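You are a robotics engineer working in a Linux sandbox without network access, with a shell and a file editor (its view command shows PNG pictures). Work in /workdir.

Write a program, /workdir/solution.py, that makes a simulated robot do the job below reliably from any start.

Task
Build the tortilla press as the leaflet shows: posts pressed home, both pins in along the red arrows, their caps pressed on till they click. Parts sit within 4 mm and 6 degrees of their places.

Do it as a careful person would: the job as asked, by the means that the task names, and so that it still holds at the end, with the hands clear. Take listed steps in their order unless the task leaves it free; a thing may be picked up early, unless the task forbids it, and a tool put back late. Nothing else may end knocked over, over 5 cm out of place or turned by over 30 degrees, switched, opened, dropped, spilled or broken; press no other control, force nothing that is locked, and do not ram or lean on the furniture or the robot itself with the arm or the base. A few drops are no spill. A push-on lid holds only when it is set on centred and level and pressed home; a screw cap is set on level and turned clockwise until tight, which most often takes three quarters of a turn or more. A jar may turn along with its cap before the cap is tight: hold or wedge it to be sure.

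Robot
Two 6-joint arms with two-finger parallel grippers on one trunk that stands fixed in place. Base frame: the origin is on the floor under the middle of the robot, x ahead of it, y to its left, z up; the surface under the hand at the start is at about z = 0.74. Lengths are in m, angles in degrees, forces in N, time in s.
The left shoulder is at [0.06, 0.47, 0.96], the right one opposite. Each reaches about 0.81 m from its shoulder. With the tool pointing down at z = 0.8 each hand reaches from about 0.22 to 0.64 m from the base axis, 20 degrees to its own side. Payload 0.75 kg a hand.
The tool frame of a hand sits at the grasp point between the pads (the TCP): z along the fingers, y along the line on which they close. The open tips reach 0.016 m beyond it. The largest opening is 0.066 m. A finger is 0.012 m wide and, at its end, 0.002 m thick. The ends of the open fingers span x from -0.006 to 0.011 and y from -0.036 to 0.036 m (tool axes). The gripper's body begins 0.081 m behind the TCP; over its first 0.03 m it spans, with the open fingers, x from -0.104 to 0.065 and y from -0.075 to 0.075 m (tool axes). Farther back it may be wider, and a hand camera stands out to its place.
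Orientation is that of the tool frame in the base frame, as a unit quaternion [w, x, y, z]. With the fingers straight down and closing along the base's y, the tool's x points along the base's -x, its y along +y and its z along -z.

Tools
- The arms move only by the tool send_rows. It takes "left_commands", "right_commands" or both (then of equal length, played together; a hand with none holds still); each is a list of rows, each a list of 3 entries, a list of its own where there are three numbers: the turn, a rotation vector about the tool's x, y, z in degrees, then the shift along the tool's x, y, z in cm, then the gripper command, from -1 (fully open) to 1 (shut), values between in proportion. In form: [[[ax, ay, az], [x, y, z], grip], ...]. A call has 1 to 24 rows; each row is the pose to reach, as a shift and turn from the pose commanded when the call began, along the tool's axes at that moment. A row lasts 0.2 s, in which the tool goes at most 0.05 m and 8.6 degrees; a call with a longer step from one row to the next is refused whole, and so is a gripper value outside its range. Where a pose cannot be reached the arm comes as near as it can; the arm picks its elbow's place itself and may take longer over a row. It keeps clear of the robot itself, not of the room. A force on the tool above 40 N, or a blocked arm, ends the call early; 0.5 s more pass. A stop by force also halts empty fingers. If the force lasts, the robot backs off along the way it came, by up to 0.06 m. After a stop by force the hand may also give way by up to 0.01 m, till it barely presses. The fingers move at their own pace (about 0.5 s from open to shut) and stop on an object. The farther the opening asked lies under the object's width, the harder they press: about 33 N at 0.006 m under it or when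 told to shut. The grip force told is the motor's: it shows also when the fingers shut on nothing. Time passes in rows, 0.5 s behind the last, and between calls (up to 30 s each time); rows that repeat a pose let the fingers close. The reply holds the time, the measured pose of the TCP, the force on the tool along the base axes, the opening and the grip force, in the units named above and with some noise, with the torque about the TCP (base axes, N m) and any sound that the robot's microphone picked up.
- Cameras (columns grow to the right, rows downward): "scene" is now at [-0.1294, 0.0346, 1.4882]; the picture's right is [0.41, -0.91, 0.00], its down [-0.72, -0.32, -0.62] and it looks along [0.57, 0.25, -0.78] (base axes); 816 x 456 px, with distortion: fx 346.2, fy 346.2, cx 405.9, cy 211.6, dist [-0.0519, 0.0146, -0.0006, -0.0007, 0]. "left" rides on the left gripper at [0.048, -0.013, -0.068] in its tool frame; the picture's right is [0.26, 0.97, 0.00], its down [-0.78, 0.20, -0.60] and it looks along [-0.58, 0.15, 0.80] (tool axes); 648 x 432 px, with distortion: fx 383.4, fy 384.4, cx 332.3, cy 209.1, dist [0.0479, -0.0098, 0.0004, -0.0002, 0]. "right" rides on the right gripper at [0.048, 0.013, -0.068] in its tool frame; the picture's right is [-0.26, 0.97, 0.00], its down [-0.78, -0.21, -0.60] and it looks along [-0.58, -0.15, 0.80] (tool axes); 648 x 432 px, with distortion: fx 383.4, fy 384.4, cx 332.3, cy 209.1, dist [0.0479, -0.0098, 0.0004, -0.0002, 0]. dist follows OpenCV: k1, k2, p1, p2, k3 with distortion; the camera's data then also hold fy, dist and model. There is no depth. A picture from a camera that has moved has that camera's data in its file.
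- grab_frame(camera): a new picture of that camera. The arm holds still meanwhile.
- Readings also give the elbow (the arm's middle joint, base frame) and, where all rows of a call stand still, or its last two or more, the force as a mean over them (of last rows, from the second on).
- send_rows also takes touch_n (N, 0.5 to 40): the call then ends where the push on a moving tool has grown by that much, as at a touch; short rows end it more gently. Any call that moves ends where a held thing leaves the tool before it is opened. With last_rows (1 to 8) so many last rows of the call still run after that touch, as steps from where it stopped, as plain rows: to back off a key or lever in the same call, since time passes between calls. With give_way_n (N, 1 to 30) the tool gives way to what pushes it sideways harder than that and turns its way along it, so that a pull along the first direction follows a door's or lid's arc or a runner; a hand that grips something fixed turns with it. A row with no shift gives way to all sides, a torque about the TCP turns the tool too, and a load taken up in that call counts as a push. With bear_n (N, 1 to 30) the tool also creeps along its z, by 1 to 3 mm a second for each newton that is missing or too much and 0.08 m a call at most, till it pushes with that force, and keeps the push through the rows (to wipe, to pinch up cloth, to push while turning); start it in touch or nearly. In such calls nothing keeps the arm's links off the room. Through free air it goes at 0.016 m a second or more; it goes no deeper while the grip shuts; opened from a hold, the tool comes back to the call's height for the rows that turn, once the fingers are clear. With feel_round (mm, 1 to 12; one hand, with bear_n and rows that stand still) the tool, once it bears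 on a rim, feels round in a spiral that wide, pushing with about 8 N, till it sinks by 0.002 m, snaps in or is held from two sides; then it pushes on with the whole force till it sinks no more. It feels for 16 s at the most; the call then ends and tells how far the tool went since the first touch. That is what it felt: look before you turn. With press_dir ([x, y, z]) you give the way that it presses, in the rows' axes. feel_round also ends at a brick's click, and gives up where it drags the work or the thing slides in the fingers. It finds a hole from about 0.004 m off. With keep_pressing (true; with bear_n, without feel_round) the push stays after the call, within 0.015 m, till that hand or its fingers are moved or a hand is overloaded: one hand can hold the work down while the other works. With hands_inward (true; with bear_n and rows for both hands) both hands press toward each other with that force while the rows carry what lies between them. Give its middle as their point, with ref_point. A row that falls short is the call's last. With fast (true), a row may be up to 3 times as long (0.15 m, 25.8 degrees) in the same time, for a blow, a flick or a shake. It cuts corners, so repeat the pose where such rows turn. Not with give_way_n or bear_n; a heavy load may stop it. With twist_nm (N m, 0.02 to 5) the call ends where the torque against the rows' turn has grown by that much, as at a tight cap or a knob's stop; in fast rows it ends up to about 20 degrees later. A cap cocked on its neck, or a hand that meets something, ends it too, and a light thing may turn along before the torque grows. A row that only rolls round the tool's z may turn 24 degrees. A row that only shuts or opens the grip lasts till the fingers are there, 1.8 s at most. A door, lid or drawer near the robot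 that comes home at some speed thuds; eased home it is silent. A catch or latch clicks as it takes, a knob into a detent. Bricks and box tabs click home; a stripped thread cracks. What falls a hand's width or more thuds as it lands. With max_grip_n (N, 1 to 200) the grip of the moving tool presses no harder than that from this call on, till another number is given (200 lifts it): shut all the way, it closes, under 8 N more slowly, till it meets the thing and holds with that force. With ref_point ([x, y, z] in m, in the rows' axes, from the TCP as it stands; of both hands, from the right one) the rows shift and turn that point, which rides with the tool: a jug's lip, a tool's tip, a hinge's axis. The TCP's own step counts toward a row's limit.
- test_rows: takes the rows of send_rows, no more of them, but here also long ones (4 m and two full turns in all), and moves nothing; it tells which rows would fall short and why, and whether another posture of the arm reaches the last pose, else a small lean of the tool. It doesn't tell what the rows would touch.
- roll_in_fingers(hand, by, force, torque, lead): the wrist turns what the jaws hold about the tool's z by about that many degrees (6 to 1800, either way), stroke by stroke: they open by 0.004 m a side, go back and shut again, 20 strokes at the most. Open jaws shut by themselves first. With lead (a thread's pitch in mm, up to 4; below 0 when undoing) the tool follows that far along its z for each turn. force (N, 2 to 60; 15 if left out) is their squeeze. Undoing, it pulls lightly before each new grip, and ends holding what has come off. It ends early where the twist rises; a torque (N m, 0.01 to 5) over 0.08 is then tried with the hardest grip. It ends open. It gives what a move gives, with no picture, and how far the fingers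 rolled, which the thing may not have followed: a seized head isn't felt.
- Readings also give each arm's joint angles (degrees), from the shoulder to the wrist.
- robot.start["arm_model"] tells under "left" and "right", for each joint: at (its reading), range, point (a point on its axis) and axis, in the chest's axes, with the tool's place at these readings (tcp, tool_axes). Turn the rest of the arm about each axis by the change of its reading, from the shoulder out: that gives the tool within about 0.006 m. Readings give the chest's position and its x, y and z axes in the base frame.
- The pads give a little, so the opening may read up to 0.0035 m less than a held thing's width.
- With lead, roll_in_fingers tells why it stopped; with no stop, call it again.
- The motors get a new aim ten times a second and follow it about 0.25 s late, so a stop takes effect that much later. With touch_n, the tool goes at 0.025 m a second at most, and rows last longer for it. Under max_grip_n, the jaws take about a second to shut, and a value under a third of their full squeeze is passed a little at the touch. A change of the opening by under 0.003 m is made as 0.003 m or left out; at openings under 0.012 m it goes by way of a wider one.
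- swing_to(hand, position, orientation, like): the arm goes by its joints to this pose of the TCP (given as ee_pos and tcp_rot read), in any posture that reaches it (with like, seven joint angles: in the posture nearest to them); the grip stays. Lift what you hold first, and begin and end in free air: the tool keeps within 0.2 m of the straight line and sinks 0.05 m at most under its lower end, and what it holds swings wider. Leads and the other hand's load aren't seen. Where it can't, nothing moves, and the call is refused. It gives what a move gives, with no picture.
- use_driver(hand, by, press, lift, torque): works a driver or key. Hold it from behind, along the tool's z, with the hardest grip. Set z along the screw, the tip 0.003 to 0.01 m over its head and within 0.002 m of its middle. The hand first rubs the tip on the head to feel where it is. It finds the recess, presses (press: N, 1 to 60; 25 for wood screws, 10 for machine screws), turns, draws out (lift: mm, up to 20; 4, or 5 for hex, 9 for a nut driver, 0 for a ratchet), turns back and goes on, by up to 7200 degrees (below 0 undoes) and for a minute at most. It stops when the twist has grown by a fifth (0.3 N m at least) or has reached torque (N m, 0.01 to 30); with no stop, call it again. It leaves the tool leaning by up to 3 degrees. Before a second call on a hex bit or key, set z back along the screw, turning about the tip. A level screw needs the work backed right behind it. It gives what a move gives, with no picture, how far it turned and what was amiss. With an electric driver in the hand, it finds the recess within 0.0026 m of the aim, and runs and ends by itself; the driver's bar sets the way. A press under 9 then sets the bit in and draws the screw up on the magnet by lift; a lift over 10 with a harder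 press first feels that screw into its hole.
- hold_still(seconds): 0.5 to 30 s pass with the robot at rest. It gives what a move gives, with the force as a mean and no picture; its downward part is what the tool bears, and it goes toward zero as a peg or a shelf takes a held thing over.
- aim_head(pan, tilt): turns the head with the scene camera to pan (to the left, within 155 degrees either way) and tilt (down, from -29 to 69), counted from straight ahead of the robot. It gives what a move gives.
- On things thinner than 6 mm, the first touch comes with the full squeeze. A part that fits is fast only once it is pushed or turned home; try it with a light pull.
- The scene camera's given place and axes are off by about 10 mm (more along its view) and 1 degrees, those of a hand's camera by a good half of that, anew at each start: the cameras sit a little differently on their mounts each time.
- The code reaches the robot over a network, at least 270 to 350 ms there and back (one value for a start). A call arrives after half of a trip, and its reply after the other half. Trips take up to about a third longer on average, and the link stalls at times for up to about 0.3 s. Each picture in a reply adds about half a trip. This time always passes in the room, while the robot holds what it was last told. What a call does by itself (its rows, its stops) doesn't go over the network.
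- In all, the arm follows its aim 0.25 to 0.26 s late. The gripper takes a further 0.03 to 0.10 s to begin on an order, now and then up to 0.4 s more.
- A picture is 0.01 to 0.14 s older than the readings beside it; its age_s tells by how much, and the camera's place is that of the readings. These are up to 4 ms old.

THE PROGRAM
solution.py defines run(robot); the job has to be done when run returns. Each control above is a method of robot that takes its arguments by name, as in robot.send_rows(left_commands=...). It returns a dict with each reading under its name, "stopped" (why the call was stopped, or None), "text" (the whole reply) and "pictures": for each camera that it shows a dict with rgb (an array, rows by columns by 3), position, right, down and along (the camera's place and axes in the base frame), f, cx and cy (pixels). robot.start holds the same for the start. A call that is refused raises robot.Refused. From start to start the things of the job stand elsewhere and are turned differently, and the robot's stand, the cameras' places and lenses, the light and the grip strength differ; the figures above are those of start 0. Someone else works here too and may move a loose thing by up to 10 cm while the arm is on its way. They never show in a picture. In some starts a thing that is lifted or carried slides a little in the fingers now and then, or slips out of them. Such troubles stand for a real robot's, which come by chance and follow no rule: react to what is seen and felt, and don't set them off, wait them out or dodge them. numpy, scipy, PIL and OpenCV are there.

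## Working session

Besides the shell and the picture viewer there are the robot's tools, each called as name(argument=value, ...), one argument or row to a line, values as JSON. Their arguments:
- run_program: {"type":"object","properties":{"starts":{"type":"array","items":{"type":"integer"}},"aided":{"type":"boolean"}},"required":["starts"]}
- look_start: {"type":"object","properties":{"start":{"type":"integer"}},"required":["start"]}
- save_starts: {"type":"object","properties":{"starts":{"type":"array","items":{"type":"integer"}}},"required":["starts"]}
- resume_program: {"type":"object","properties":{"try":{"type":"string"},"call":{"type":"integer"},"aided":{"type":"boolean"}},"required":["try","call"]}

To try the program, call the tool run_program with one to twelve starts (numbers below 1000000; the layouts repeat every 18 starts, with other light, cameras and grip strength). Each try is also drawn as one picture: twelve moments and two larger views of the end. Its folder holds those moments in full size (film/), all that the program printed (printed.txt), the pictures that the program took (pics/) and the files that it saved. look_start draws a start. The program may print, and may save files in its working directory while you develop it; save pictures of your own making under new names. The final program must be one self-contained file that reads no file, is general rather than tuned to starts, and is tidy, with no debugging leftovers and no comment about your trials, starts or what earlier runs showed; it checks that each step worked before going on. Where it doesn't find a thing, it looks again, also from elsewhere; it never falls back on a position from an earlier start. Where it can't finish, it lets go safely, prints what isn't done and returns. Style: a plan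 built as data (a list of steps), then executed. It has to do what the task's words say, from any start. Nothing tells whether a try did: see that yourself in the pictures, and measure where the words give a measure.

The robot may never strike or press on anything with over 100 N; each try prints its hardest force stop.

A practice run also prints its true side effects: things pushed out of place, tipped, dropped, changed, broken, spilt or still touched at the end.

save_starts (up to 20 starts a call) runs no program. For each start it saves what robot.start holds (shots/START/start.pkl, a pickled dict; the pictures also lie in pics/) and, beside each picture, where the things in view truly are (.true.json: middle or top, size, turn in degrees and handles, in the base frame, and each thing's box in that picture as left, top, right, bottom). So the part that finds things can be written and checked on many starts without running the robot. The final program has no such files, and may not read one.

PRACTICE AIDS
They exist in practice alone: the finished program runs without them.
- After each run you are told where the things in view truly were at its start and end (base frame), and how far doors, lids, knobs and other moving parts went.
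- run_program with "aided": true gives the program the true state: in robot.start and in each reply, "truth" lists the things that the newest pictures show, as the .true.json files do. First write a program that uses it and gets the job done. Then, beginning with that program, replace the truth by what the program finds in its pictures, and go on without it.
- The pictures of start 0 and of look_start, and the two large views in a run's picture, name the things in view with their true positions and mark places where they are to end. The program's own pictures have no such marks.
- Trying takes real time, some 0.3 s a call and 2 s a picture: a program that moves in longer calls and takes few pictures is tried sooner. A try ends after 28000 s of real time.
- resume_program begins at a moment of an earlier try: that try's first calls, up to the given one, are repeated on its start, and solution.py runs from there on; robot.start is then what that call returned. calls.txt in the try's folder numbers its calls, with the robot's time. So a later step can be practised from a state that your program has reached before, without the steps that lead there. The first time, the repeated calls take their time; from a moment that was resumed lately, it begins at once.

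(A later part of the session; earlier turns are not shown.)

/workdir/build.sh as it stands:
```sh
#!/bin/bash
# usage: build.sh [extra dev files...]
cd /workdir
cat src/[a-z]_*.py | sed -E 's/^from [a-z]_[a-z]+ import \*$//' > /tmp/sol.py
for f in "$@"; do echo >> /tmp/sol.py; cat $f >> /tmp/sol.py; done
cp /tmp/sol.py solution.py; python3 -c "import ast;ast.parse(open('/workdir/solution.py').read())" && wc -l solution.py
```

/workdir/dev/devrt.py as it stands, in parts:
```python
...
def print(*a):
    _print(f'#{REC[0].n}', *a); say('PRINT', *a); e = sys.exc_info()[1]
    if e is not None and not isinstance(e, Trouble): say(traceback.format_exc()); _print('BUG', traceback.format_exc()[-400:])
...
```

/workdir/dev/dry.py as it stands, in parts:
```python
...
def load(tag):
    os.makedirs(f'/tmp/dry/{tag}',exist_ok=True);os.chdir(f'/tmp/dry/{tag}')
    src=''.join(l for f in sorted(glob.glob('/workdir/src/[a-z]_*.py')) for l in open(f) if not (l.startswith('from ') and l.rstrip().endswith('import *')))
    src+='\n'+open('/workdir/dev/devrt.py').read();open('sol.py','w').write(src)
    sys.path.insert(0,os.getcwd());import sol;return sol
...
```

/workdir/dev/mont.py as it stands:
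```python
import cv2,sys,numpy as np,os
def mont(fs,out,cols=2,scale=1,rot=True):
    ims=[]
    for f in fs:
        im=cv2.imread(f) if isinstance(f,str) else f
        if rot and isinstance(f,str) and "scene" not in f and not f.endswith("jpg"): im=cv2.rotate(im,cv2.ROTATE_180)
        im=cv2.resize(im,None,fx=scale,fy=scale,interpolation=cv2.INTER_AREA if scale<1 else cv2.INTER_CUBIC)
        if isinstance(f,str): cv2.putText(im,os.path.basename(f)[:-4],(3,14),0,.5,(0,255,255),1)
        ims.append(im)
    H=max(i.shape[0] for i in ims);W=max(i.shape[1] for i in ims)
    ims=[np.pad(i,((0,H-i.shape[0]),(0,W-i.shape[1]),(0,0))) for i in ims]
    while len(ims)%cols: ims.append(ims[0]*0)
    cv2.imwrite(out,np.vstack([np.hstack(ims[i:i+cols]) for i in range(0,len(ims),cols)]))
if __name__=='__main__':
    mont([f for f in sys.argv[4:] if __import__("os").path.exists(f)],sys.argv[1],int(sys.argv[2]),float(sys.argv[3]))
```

View /tmp/m.jpg

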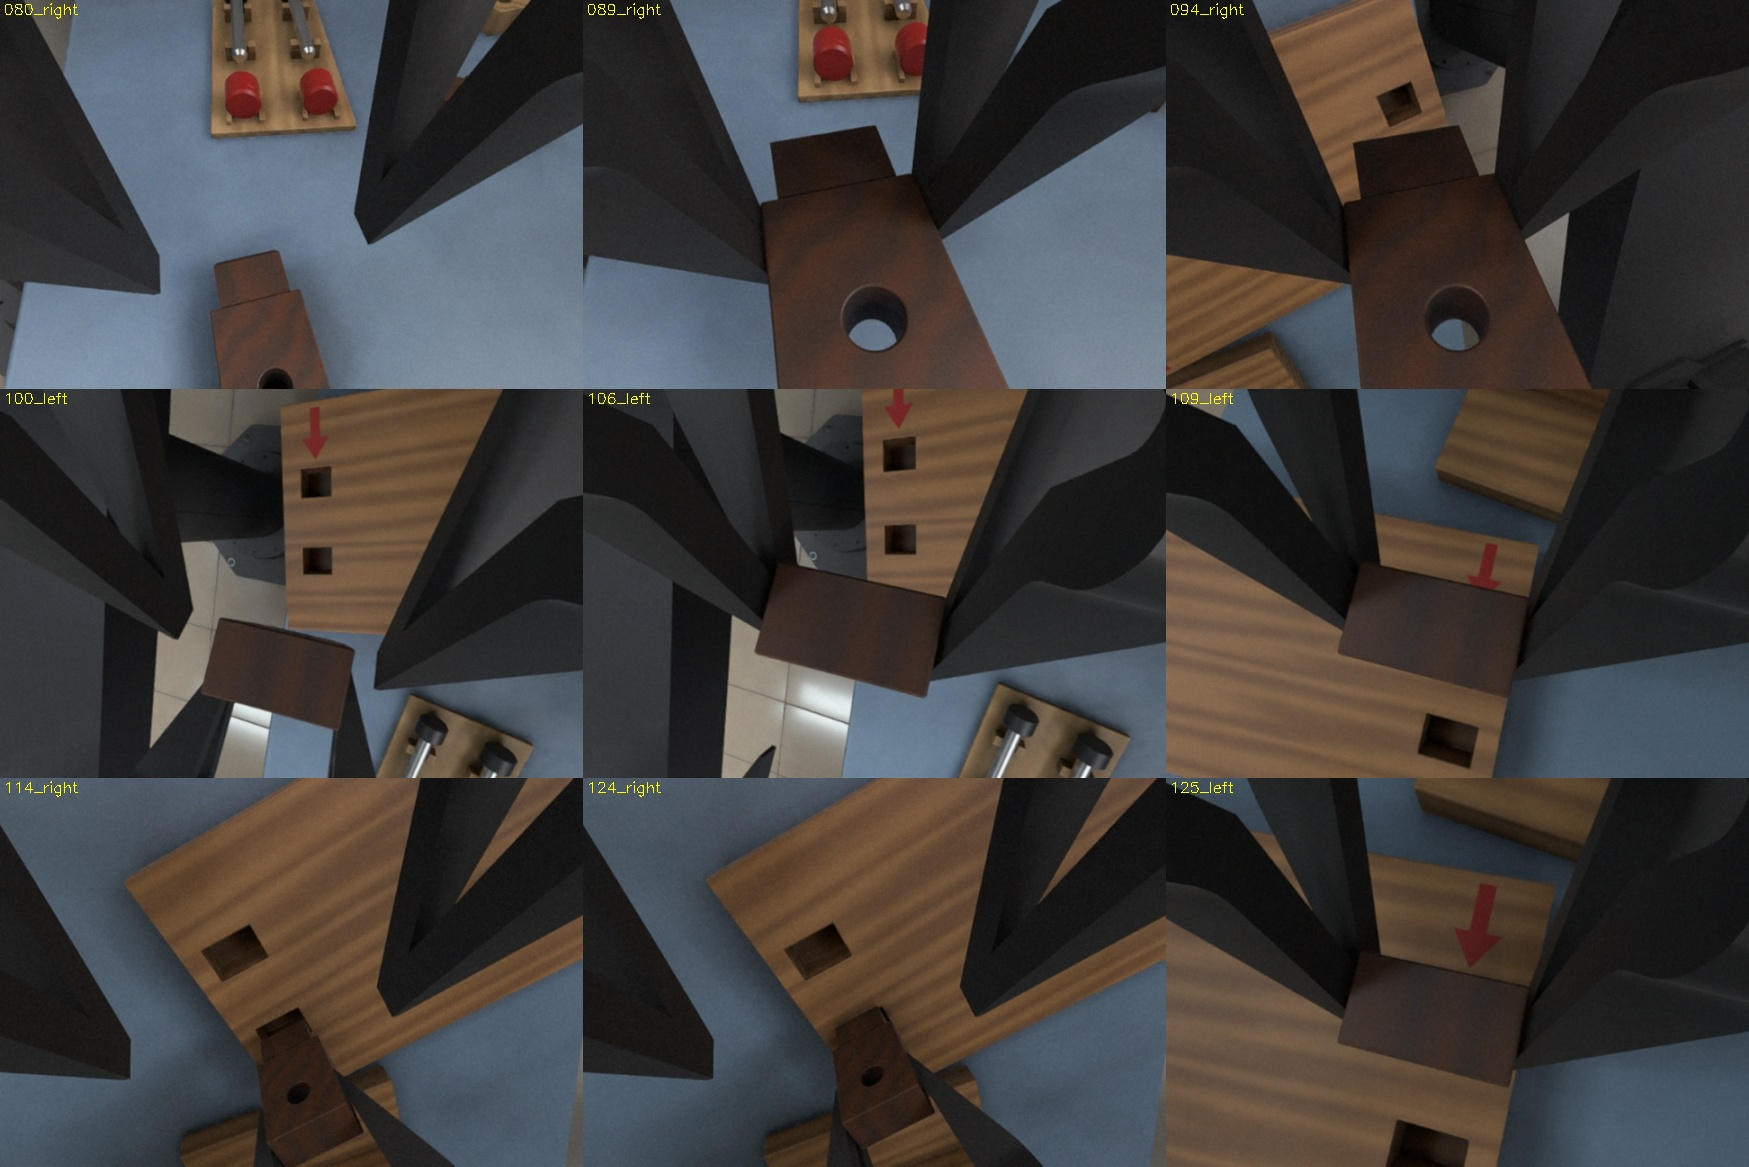

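```bash
cd /workdir && cp solution.py dev/solution_v1.py && ./build.sh dev/devrt.py && nproc
```

```text
2963 solution.py
2
```

run_program(
  starts=[119,126,111,101,95,108],
  aided=true,
)

```text
start 119: the program ran to its end; ended at 1347 s after 761 calls; force stops 0; side effects: none; picture: runs/025_start119/film.png
truly, at the start (base frame, m): tortilla press base middle [0.512, 0.029, 0.757], turned -93.0 degrees; press plate middle [0.571, 0.23, 0.761], turned -90.0 degrees; lever middle [0.579, 0.423, 0.751], turned 120.0 degrees; steel pin middle [0.469, -0.21, 0.757], turned -8.0 degrees; steel pin middle [0.421, -0.203, 0.757], turned -8.0 degrees; short post middle [0.393, -0.103, 0.75], turned -15.0 degrees; short post middle [0.553, -0.336, 0.75], turned 144.0 degrees; tall post middle [0.685, -0.131, 0.75], turned 54.0 degrees; tall post middle [0.668, -0.224, 0.75], turned 7.0 degrees; red cap middle [0.455, -0.303, 0.756], turned -8.0 degrees; red cap middle [0.408, -0.296, 0.756], turned -8.0 degrees; pin rest middle [0.442, -0.233, 0.748], turned -98.0 degrees
truly, at the end (base frame, m): tortilla press base middle [0.406, 0.004, 0.757], turned -81.0 degrees; press plate middle [0.426, 0.008, 0.795], turned -81.0 degrees; lever middle [0.421, 0.006, 0.827], turned -81.0 degrees; steel pin middle [0.295, -0.014, 0.826], turned 8.0 degrees; steel pin middle [0.516, 0.021, 0.804], turned 9.0 degrees; short post middle [0.512, 0.05, 0.788], turned -81.0 degrees; short post middle [0.521, -0.007, 0.788], turned -81.0 degrees; tall post middle [0.299, -0.041, 0.799], turned -81.0 degrees; tall post middle [0.29, 0.016, 0.799], turned -82.0 degrees; red cap middle [0.302, -0.063, 0.826], turned 9.0 degrees; red cap middle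 [0.524, -0.028, 0.804], turned 9.0 degrees
#493 plate cap: the fingers did not close squarely on the pin
#522 plate cap: the fingers did not close squarely on the pin
#761 The press is built.

start 126: the program ran to its end; ended at 1208 s after 686 calls; force stops 0; side effects: none; picture: runs/025_start126/film.png
truly, at the start (base frame, m): tortilla press base middle [0.431, 0.035, 0.757], turned 83.0 degrees; press plate middle [0.4, 0.247, 0.761], turned -95.0 degrees; lever middle [0.408, 0.379, 0.751], turned -89.0 degrees; steel pin middle [0.345, -0.168, 0.757], turned -2.0 degrees; steel pin middle [0.297, -0.167, 0.757], turned -2.0 degrees; short post middle [0.732, -0.209, 0.75], turned 130.0 degrees; short post middle [0.659, -0.152, 0.75], turned -94.0 degrees; tall post middle [0.468, -0.162, 0.75], turned 30.0 degrees; tall post middle [0.474, -0.253, 0.75], turned -153.0 degrees; red cap middle [0.342, -0.262, 0.756], turned -2.0 degrees; red cap middle [0.294, -0.261, 0.756], turned -2.0 degrees; pin rest middle [0.321, -0.193, 0.748], turned -92.0 degrees
truly, at the end (base frame, m): tortilla press base middle [0.383, 0.012, 0.757], turned 96.0 degrees; press plate middle [0.362, 0.011, 0.795], turned 97.0 degrees; lever middle [0.367, 0.012, 0.827], turned 96.0 degrees; steel pin middle [0.271, 0.0, 0.804], turned -173.0 degrees; steel pin middle [0.493, 0.025, 0.826], turned 6.0 degrees; short post middle [0.274, -0.029, 0.788], turned -84.0 degrees; short post middle [0.268, 0.029, 0.788], turned -84.0 degrees; tall post middle [0.491, 0.053, 0.799], turned -84.0 degrees; tall post middle [0.497, -0.005, 0.799], turned -84.0 degrees; red cap middle [0.265, 0.049, 0.804], turned 7.0 degrees; red cap middle [0.488, 0.074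, 0.826], turned 6.0 degrees; pin rest middle [0.319, -0.194, 0.748], turned -91.0 degrees
#84 first short post: the short post is not where it should be
#87 first short post: the short post is not where it should be
#686 The press is built.

start 111: the program ran to its end; ended at 1225 s after 676 calls; force stops 0; side effects: none; picture: runs/025_start111/film.png
truly, at the start (base frame, m): tortilla press base middle [0.464, -0.011, 0.757], turned 88.0 degrees; press plate middle [0.442, 0.198, 0.761], turned -84.0 degrees; lever middle [0.384, 0.368, 0.751], turned -91.0 degrees; steel pin middle [0.36, -0.283, 0.757], turned 19.0 degrees; steel pin middle [0.315, -0.299, 0.757], turned 19.0 degrees; short post middle [0.217, 0.022, 0.75], turned -86.0 degrees; short post middle [0.559, -0.307, 0.75], turned -148.0 degrees; tall post middle [0.259, -0.142, 0.75], turned 18.0 degrees; tall post middle [0.498, -0.185, 0.75], turned 96.0 degrees; red cap middle [0.391, -0.372, 0.756], turned 19.0 degrees; red cap middle [0.345, -0.388, 0.756], turned 19.0 degrees; pin rest middle [0.346, -0.315, 0.748], turned -71.0 degrees; leaflet middle [0.732, -0.001, 0.873], turned -90.0 degrees
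truly, at the end (base frame, m): tortilla press base middle [0.398, -0.025, 0.757], turned 88.0 degrees; press plate middle [0.377, -0.024, 0.795], turned 88.0 degrees; lever middle [0.383, -0.025, 0.827], turned 88.0 degrees; steel pin middle [0.287, -0.02, 0.804], turned 178.0 degrees; steel pin middle [0.51, -0.029, 0.826], turned -2.0 degrees; short post middle [0.285, -0.049, 0.788], turned 88.0 degrees; short post middle [0.288, 0.009, 0.788], turned -92.0 degrees; tall post middle [0.509, -0.058, 0.799], turned -92.0 degrees; tall post middle [0.511, 0.0, 0.799], turned -92.0 degrees; red cap middle [0.512, 0.021, 0.826], turned 178.0 degrees; red cap middle [0.288, 0.03, 0.804], turned -2.0 degrees; pin rest middle [0.345, -0.317, 0.748], turned -71.0 degrees
#62 bring the base within reach: the base lies otherwise than expected
#676 The press is built.

start 101: the program ran to its end; ended at 1338 s after 759 calls; force stops 0; side effects: none; picture: runs/025_start101/film.png
truly, at the start (base frame, m): tortilla press base middle [0.512, 0.029, 0.757], turned -93.0 degrees; press plate middle [0.571, 0.23, 0.761], turned -90.0 degrees; lever middle [0.579, 0.423, 0.751], turned 120.0 degrees; steel pin middle [0.469, -0.21, 0.757], turned -8.0 degrees; steel pin middle [0.421, -0.203, 0.757], turned -8.0 degrees; short post middle [0.393, -0.103, 0.75], turned -15.0 degrees; short post middle [0.553, -0.336, 0.75], turned 144.0 degrees; tall post middle [0.685, -0.131, 0.75], turned 54.0 degrees; tall post middle [0.668, -0.224, 0.75], turned 7.0 degrees; red cap middle [0.455, -0.303, 0.756], turned -8.0 degrees; red cap middle [0.408, -0.296, 0.756], turned -8.0 degrees; pin rest middle [0.442, -0.233, 0.748], turned -98.0 degrees
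truly, at the end (base frame, m): tortilla press base middle [0.422, 0.012, 0.757], turned -80.0 degrees; press plate middle [0.443, 0.016, 0.795], turned -80.0 degrees; lever middle [0.438, 0.013, 0.827], turned -80.0 degrees; steel pin middle [0.532, 0.031, 0.804], turned -170.0 degrees; steel pin middle [0.312, -0.009, 0.826], turned -170.0 degrees; short post middle [0.527, 0.06, 0.788], turned -80.0 degrees; short post middle [0.538, 0.003, 0.788], turned -80.0 degrees; tall post middle [0.317, -0.036, 0.799], turned -80.0 degrees; tall post middle [0.307, 0.021, 0.799], turned -80.0 degrees; red cap middle [0.321, -0.058, 0.826], turned 10.0 degrees; red cap middle [0.541, -0.018, 0.804], turned 10.0 degrees
#152 second short post: the short post lies otherwise than expected
#759 The press is built.

start 95: the program ran to its end; ended at 1366 s after 791 calls; force stops 0; side effects: none; picture: runs/025_start95/film.png
truly, at the start (base frame, m): tortilla press base middle [0.45, 0.079, 0.757], turned -96.0 degrees; press plate middle [0.451, 0.285, 0.761], turned -90.0 degrees; lever middle [0.433, 0.479, 0.751], turned -75.0 degrees; steel pin middle [0.341, -0.129, 0.757], turned -3.0 degrees; steel pin middle [0.293, -0.126, 0.757], turned -3.0 degrees; short post middle [0.285, -0.343, 0.75], turned 122.0 degrees; short post middle [0.527, -0.165, 0.75], turned -59.0 degrees; tall post middle [0.649, -0.152, 0.75], turned -164.0 degrees; tall post middle [0.484, -0.074, 0.75], turned -153.0 degrees; red cap middle [0.336, -0.223, 0.756], turned -3.0 degrees; red cap middle [0.288, -0.22, 0.756], turned -3.0 degrees; pin rest middle [0.316, -0.154, 0.748], turned -93.0 degrees
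truly, at the end (base frame, m): tortilla press base middle [0.364, 0.025, 0.757], turned -99.0 degrees; press plate middle [0.384, 0.022, 0.795], turned -99.0 degrees; lever middle [0.378, 0.02, 0.827], turned -100.0 degrees; steel pin middle [0.475, 0.007, 0.804], turned -9.0 degrees; steel pin middle [0.252, 0.041, 0.826], turned -9.0 degrees; short post middle [0.479, 0.037, 0.788], turned -98.0 degrees; short post middle [0.47, -0.02, 0.788], turned -99.0 degrees; tall post middle [0.249, 0.013, 0.799], turned -99.0 degrees; tall post middle [0.257, 0.07, 0.799], turned -99.0 degrees; red cap middle [0.467, -0.042, 0.804], turned 171.0 degrees; red cap middle [0.245, -0.008, 0.826], turned 171.0 degrees
#290 first tall post: the tall post does not go in
#791 The press is built.

start 108: the program ran to its end; ended at 1235 s after 667 calls; force stops 0; side effects: none; picture: runs/025_start108/film.png
truly, at the start (base frame, m): tortilla press base middle [0.431, 0.035, 0.757], turned 83.0 degrees; press plate middle [0.4, 0.247, 0.761], turned -95.0 degrees; lever middle [0.408, 0.379, 0.751], turned -89.0 degrees; steel pin middle [0.345, -0.168, 0.757], turned -2.0 degrees; steel pin middle [0.297, -0.167, 0.757], turned -2.0 degrees; short post middle [0.732, -0.209, 0.75], turned 130.0 degrees; short post middle [0.659, -0.152, 0.75], turned -94.0 degrees; tall post middle [0.468, -0.162, 0.75], turned 30.0 degrees; tall post middle [0.474, -0.253, 0.75], turned -153.0 degrees; red cap middle [0.342, -0.262, 0.756], turned -2.0 degrees; red cap middle [0.294, -0.261, 0.756], turned -2.0 degrees; pin rest middle [0.321, -0.193, 0.748], turned -92.0 degrees
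truly, at the end (base frame, m): tortilla press base middle [0.389, 0.001, 0.757], turned 79.0 degrees; press plate middle [0.368, 0.006, 0.795], turned 79.0 degrees; lever middle [0.374, 0.005, 0.827], turned 79.0 degrees; steel pin middle [0.279, 0.022, 0.804], turned 170.0 degrees; steel pin middle [0.5, -0.02, 0.826], turned -11.0 degrees; short post middle [0.274, -0.006, 0.788], turned -101.0 degrees; short post middle [0.285, 0.051, 0.788], turned 79.0 degrees; tall post middle [0.505, 0.008, 0.799], turned -101.0 degrees; tall post middle [0.493, -0.049, 0.799], turned -101.0 degrees; red cap middle [0.509, 0.029, 0.826], turned 169.0 degrees; red cap middle [0.288, 0.071, 0.804], turned -10.0 degrees; pin rest middle [0.32, -0.194, 0.748], turned -91.0 degrees
#25 bring the base within reach: the base lies otherwise than expected
#667 The press is built.
```

```bash
cd /workdir; cat dev/lg; dev/lg 025_start95 205 330 | grep -v "route\|picks\|placings" | cut -c1-190 | head -170
```

```text
#!/bin/bash
# usage: lg run from to [grep -v pattern]
d=$(ls -d /workdir/runs/$1* | head -1)
awk -F'[# ]' -v a=$2 -v b=$3 '$2>=a && $2<=b' $d/log.txt | grep -v -E "${4:-scene .*(True|unseen)|unseen|< route|< picks|> confirm|> back_off|take_view True|^#[0-9]+ +(left|right) +(base|short post|tall post|plate|lever)[ 12]*: True.* su [0-9] }" | sed -E 's/ +/ /g; s/\[ /[/g; s/ \]/]/g' | cut -c1-${W:-170}
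#205 < inspect out 30.3 aside 2.0 deg 0.4 [1.6 1. 30.3 -0. -0.4 0.] 
#207 < settle 0.37 
#209 < inspect out 24.2 aside 1.5 deg 0.2 [1.2 0.9 24.2 0.1 -0.1 -0.1] 
#212 < settle 0.21 
#213 < advance (0.011 0.5) met 3.6 out 19.5 aside 4.2 deg 1.0 [3.8 0.7 19.5 0.2 -1. 0.1] left p [265.2 73.9 849.7] F [-1.2, 1.6, 3.6] op 0.0313 
#215 < inspect out 20.6 aside 2.7 deg 1.2 [2.7 1.4 20.6 0.1 1.2 0.2] 
#217 > line_up left tall post 1 tall post[-29. -112. 34.] 0.0235 (right left) [0. 0. 0.]
#219 < inspect out 25.3 aside 2.8 deg 1.2 [2.6 1.7 25.3 0.1 1.1 0.1] 
#225 < settle 0.51 
#227 < inspect out 25.0 aside 1.2 deg 0.2 [1.2 0.6 25. 0. 0.1 -0.2] 
#230 < settle 0.48 
#231 < advance (0.011 0.5) met 7.4 out 19.2 aside 5.2 deg 1.2 [4.1 2.6 19.2 0.4 -1. 0.4] left p [266.6 73.2 848.7] F [-1.8, 1.5, 7.4] op 0.0313 
#233 < inspect out 20.7 aside 3.8 deg 1.9 [2.7 3.1 20.7 0.3 1.8 0.5] 
#234 > line_up left tall post 1 tall post[-29. -112. 34.] 0.0235 (right left) [0.002 0. 0.]
#236 < inspect out 25.3 aside 4.8 deg 1.8 [3.4 3.9 25.3 -0.1 1.7 0.8] 
#242 < settle 0.84 
#244 < inspect out 23.6 aside 2.7 deg 0.2 [2.6 0.5 23.6 -0.2 -0. 0.1] 
#245 < settle 0.22 
#246 < advance (0.011 0.5) met 7.3 out 19.6 aside 6.8 deg 1.3 [5.9 2.3 19.6 0.4 -1.2 0.3] left p [266.1 71.7 848.4] F [-0.4, 1.8, 7.3] op 0.0313 
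#248 < inspect out 20.7 aside 4.8 deg 1.8 [4.5 2.8 20.7 0.2 1.7 0.5] 
#250 > line_up left tall post 1 tall post[-29. -112. 34.] 0.0235 (right left) [-0.002 0. 0.]
#252 < inspect out 24.9 aside 6.2 deg 1.9 [5.4 4. 24.9 0.1 1.8 0.5] 
#256 < settle 0.18 
#258 < inspect out 24.5 aside 0.7 deg 0.2 [0.2 0.7 24.5 0. -0.1 0.2] 
#259 < settle 0.40 
#260 < advance (0.011 0.5) met 8.0 out 17.5 aside 1.7 deg 0.8 [1.4 0.1 17.5 -0. -0.8 0.] left p [265. 76.3 845.5] F [-3.5, 4.1, 8.0] op 0.0313 
#262 < inspect out 18.8 aside 1.0 deg 1.0 [0.8 0.9 18.8 0. 1. 0.1] 
#263 > line_up left tall post 1 tall post[-29. -112. 34.] 0.0235 (right left) [0. 0.002 0.]
#265 < inspect out 22.3 aside 1.2 deg 1.2 [0.4 1.3 22.3 -0.3 1. 0.5] 
#267 < settle 0.59 
#268 < advance (0.011 0.5) met 6.7 out 19.3 aside 4.4 deg 1.1 [3.3 2.3 19.3 -0.1 -1.1 0.1] left p [267. 74.1 846.8] F [-0.6, 2.0, 6.7] op 0.0313 
#270 < inspect out 20.5 aside 3.6 deg 1.4 [2.3 3.1 20.5 0. 1.4 0.2] 
#272 > line_up left tall post 1 tall post[-29. -112. 34.] 0.0235 (right left) [0. -0.002 0.]
#274 < inspect out 23.5 aside 2.6 deg 1.6 [2.2 2.1 23.5 -0.5 1.5 0.2] 
#280 < settle 0.36 
#282 < inspect out 25.1 aside 1.5 deg 0.3 [1.4 -0.3 25.1 0.2 -0.2 0.1] 
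#286 < settle 0.52 
#287 < advance (0.011 0.5) met 6.5 out 17.8 aside 2.3 deg 0.9 [2. -0.2 17.8 0.1 -0.9 0.3] left p [264.9 75.9 844.6] F [-1.0, 2.6, 6.5] op 0.0311 
#289 < inspect out 19.1 aside 1.0 deg 1.7 [1.2 0.7 19. 0.3 1.6 0.2] 
#290 PRINT first tall post: the tall post does not go in
#290 > recover
#291 > begin tall post[-29. -112. 34.]
#291 > take_stock
#293 > centre_base 2.25
#293 > offer (tall post 1 tall post 2) tall post[-29. -112. 34.] (left right)
#293 > bring (tall post 1 tall post 2) tall post[-29. -112. 34.] (left right)
#295 < inspect out 54.9 aside 1.8 deg 0.6 [1.7 0.9 54.9 -0.4 0.5 0.1] 
#297 > enter left tall post 1 tall post[-29. -112. 34.] (right left)
#297 > line_up left tall post 1 tall post[-29. -112. 34.] 0.0235 (right left) [0. 0. 0.]
#299 < inspect out 29.9 aside 2.9 deg 0.4 [1.6 2.3 29.9 0.2 -0.2 0.1] 
#305 < settle 1.07 
#307 < inspect out 24.8 aside 2.4 deg 0.5 [1.5 1.7 24.8 0.2 -0.4 0.1] 
#308 < settle 0.54 
#309 < advance (0.011 0.5) met 1.4 out 16.6 aside 1.7 deg 0.5 [1.6 -0.2 16.6 0. -0.5 -0.3] left p [264.6 75.7 842.6] F [-3.5, 2.5, 1.4] op 0.0311 
#311 < inspect out 18.1 aside 0.6 deg 2.6 [0.6 0.5 18.1 0.2 2.6 -0.1] 
#313 > line_up left tall post 1 tall post[-29. -112. 34.] 0.0235 (right left) [0. 0. 0.]
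#315 < inspect out 21.6 aside 1.4 deg 2.0 [1.5 1.1 21.6 0.2 2. 0.2] 
#320 < settle 1.52 
#321 < advance (0.011 0.5) met 9.3 out 19.4 aside 3.3 deg 1.0 [2.7 1.3 19.4 0.2 -0.9 -0.] left p [265.6 74.8 844.5] F [-1.4, 3.9, 9.3] op 0.0311 
#323 < inspect out 20.7 aside 2.6 deg 1.4 [1.9 2.1 20.7 0.3 1.4 0.] 
#324 > line_up left tall post 1 tall post[-29. -112. 34.] 0.0235 (right left) [0.002 0. 0.]
#326 < inspect out 24.3 aside 2.0 deg 1.8 [1.4 1.8 24.3 0. 1.8 0.1] 
```

```bash
cd /workdir && dev/lg 025_start95 326 380 | cut -c1-190 | head -50; dev/lg 025_start95 195 205 zzz | cut -c1-190 | head -40; python3 - <<'E'
import pickle,numpy as np
np.set_printoptions(suppress=True,linewidth=200,precision=2)
L=pickle.load(open('/workdir/runs/025_start95/log.pkl','rb'))
for i in list(range(204,217))+list(range(228,232)):
    n,k,r=L[i]
    if n=='send_rows':
        c=k['left_commands'];print(i,len(c),'last',np.round(c[-1][0],2),np.round(np.array(c[-1][1])*10,1),'q',np.delete(r['left_joint angles'],2),np.array(r['left_ee_pos'])*1e3,r['left_ft_force'],r['left_ft_torque'])
    else: print(i,n,k)
E
```

```text
#326 < inspect out 24.3 aside 2.0 deg 1.8 [1.4 1.8 24.3 0. 1.8 0.1] 
#331 < settle 1.86 
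#332 < advance (0.011 0.5) met 9.2 out 19.3 aside 5.3 deg 1.2 [4.7 1.4 19.3 0.3 -1.2 -0.1] left p [265.4 73.3 844.] F [-2.1, 1.8, 9.2] op 0.0311 
#334 < inspect out 20.5 aside 3.9 deg 1.2 [3.8 2. 20.5 0.1 1.2 -0.1] 
#336 > line_up left tall post 1 tall post[-29. -112. 34.] 0.0235 (right left) [-0.002 0. 0.]
#338 < inspect out 24.5 aside 5.1 deg 1.4 [4.1 3.5 24.5 0.2 1.3 0.3] 
#343 < settle 0.54 
#345 < inspect out 24.6 aside 0.6 deg 0.2 [-0.4 0.4 24.6 -0. 0.1 -0.1] 
#347 < settle 0.58 
#348 < advance (0.011 0.5) met -0.0 out 9.8 aside 2.5 deg 0.2 [-2.3 -0.7 9.8 -0.1 0.2 0.] left p [264.6 79.3 834.2] F [-1.7, 1.9, -0.1] op 0.0311 
#350 < inspect out 11.0 aside 0.6 deg 0.0 [-0.6 0.1 11. -0. -0. 0.] 
#351 < advance (0) met 0.0 out 0.3 aside 1.2 deg 0.3 [-0.9 -0.7 0.3 -0.3 -0.1 0.1] left p [264.4 78.3 824.7] F [-1.9, 5.2, 1.9] op 0.0311 
#352 < push [-0. -0. 8.] left p [264.7 78.2 824.5] F [-0.9, 2.4, 7.0] op 0.0311 
#353 < push [-0. -0. 14.] left p [264.7 78.3 824.4] F [-1.5, 0.5, 13.9] op 0.0311 
#354 TEXT heard: snap
#354 < push [-0. -0. 20.] left p [264.8 78.9 823.6] F [-0.4, 1.8, 21.4] op 0.0311 
#355 < push [0. 0. 0.] left p [264.6 78.7 823.6] F [-0.7, 0.5, 0.0] op 0.0311 
#355 > finish (right left) 0.003
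#355 > let_go left base
#356 < push [0. 0. 0.] left p [264.5 78.7 823.6] F [0.2, 2.3, -0.3] op 0.0311 
#361 < inspect out 0.6 aside 0.2 deg 0.2 [-0.1 0.2 0.6 -0. -0.2 0.] 
#361 ======== 5 second tall post t=593.8 cpu=66
#361 > begin tall post[29. -112. 34.]
#361 > take_stock
#364 > centre_base 9
#364 > offer (tall post 2) tall post[29. -112. 34.] (left right)
#364 > bring (tall post 2) tall post[29. -112. 34.] (left right)
#364 < placings left tall post 2 0.2 n 34 
#364 < placings right tall post 2 0.3 n 38 
#364 > pick_for (tall post 2) {left right}
#364 < by_table inf 
#364 < by_air inf 
#364 < by_air 1.858 
#364 < transfers 5.358 
#364 > pick right tall post 2 G[6. 0. -1. 0. -60. 0.] [630. -163. 750. -119. -17. -119.] [31. 47. 68. -13. 36. -156.]
#364 > close_on right tall post 2 G[6. 0. -1. 0. -60. 0.] [31. 47. 68. -13. 36. -156.]
#370 < settle 0.68 
#371 < hold right p [629.1 -163.3 756.2] F [-0.6, -0.6, -1.2] op 0.0309 off [0.2 -0. -0.1 0. -0.1 0.] 
#373 < placings right tall post 2 inf n 0 
#373 < by_table inf 
#373 < by_air 0.6172 
#373 < transfers 4.117 
#373 > pass_over right tall post 2 [42. 39. 86. 96. 56. 75.] [0. 0. 0. 0. 0. 0.] G[2. 0. 63. 0. 165. 0.] [24. 9. 110. 73. 60. -91.]
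#378 > close_on left tall post 2 G[2. 0. 63. 0. 165. 0.] [24. 9. 110. 73. 60. -91.]
#197 left tall post 1: True seen 160 sh 0.88 su 3 [-1.4 -0.1 -2.2 0.4 0.3 0.1] err [4.8 -3.6 -1.]
#197 < placings left tall post 1 0.2 n 1 
#197 < route right 1 [0. -40. 122. 0. 98. 0.] 
#198 < route left 1 [48. 12. 121. 70. 36. 73.] 
#200 left base: True seen 203 sh 1.00 su 0 [-0.4 0.5 0.2 0.1 0.1 0.1] err [5.9 -3.3 -0.1]
#200 left tall post 1: True seen 160 sh 0.79 su 0 [-0. 0.2 -0. 0.2 -0.1 0.1] err [5.6 -2.9 -0.7]
#200 < inspect out 57.6 aside 0.5 deg 0.9 [0.4 0.7 57.6 -0.9 0.1 0.] 
#202 < route right 1 [56. 24. 106. 41. 24. -128.] 
#203 < take_view True 
#203 > enter left tall post 1 tall post[-29. -112. 34.] (right left)
#203 > line_up left tall post 1 tall post[-29. -112. 34.] 0.0235 (right left) [0. 0. 0.]
#205 right base: True seen 270 sh 0.96 su 4 [0.4 1.2 -0.8 0.1 0.4 -0.4] err [6. -3.3 -0.2]
#205 left base: True seen 222 sh 0.98 su 0 [0. 0.2 0.3 0.1 0. 0.1] err [6. -3.3 -0.2]
#205 right tall post 1: True seen 215 sh 0.88 su 5 [-0.3 0.5 1.4 -0.4 -0.4 0.5] err [6.5 -2.8 -0.]
#205 left tall post 1: True seen 161 sh 0.80 su 1 [0. 0. -0.4 0.2 0. -0.1] err [6.5 -2.8 -0.]
#205 < inspect out 30.3 aside 2.0 deg 0.4 [1.6 1. 30.3 -0. -0.4 0.] 
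204 grab_frame {'camera': 'right'}
205 grab_frame {'camera': 'left'}
206 4 last [ 0.09 -0.16  0.24] [-3.8  0.   4. ] q [ 47.   17.8 122.8  81.2  36.4  60.4] [265.8  78.2 859.8] [0.5, -0.7, 0.3] [0.03, -0.06, 0.06]
207 4 last [-0.1  -0.03  0.06] [-0.1 -0.1 -0.1] q [ 47.1  17.8 122.8  81.1  36.4  60.4] [264.9  77.7 860. ] [0.2, 0.0, 0.0] [0.03, -0.08, 0.09]
208 grab_frame {'camera': 'right'}
209 grab_frame {'camera': 'left'}
210 4 last [-0.08 -0.05 -0.1 ] [ 0.3  0.1 -0.1] q [ 46.9  17.7 122.8  80.9  36.5  60.9] [265.6  78.6 859.9] [-1.6, 0.0, -0.2] [0.08, -0.13, 0.13]
211 4 last [-0.03  0.05  0.04] [-0.1  0.3 -0.1] q [ 47.   17.7 122.8  81.9  36.5  59.9] [265.8  77.1 861.1] [1.8, -1.9, -0.3] [-0.01, 0.04, 0.01]
212 4 last [0.11 0.17 0.  ] [ 0.1 -0.1 -0.1] q [ 47.   17.7 122.9  81.3  36.5  60.3] [265.1  77.9 860.3] [0.8, -1.3, 0.2] [0.04, -0.06, 0.0]
213 6 last [ 0.15 -0.13  0.  ] [-9.7 -0.3  8.8] q [ 47.1  18.8 123.1  84.9  36.4  56.7] [265.5  75.  856.2] [-1.2, 1.6, 3.6] [-0.12, 0.07, -0.06]
214 grab_frame {'camera': 'right'}
215 grab_frame {'camera': 'left'}
216 4 last [0.28 1.18 0.15] [14.3 -1.1 -7.8] q [ 47.1  18.  123.   83.4  36.5  58.5] [265.2  75.8 860.1] [-2.2, 2.3, -0.1] [0.0, -0.1, 0.1]
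228 4 last [-0.11 -0.11 -0.09] [ 0.2 -0.1  0.5] q [ 46.5  18.3 123.7  85.1  37.6  56.2] [265.   78.2 858.9] [-2.8, 1.7, 0.2] [0.08, -0.07, 0.13]
229 4 last [-0.01  0.05 -0.01] [-0.7 -0.4  0. ] q [ 46.4  18.3 123.4  85.6  37.6  55.4] [266.6  76.7 860.9] [1.3, -1.8, 0.0] [0.1, -0.12, 0.11]
230 4 last [ 0.01  0.05 -0.07] [ 0.4 -0.4 -0.3] q [ 46.4  18.3 123.5  85.2  37.6  56.2] [266.   77.4 860.1] [-1.4, -0.3, -0.7] [-0.09, 0.04, 0.01]
231 6 last [0.38 0.23 0.05] [-10.3  -0.    8.4] q [ 46.5  19.4 123.9  90.4  37.5  51. ] [267.8  74.  855.8] [-1.8, 1.5, 7.4] [-0.05, 0.09, 0.03]
```

```bash
cd /workdir/runs/024_start119/pics && python3 - <<'E'
import sys;sys.path.insert(0,'/workdir/dev')
from mont import *
ns=[117,124,129,135,139,145,150,154,163,166,175,181,185,191,210,215,219,228,234,237,242,251,255,258]
mont([f'{n:03d}_right.png' for n in ns],'/tmp/m.jpg',6,0.5)
E
```

```text
(no output)
```

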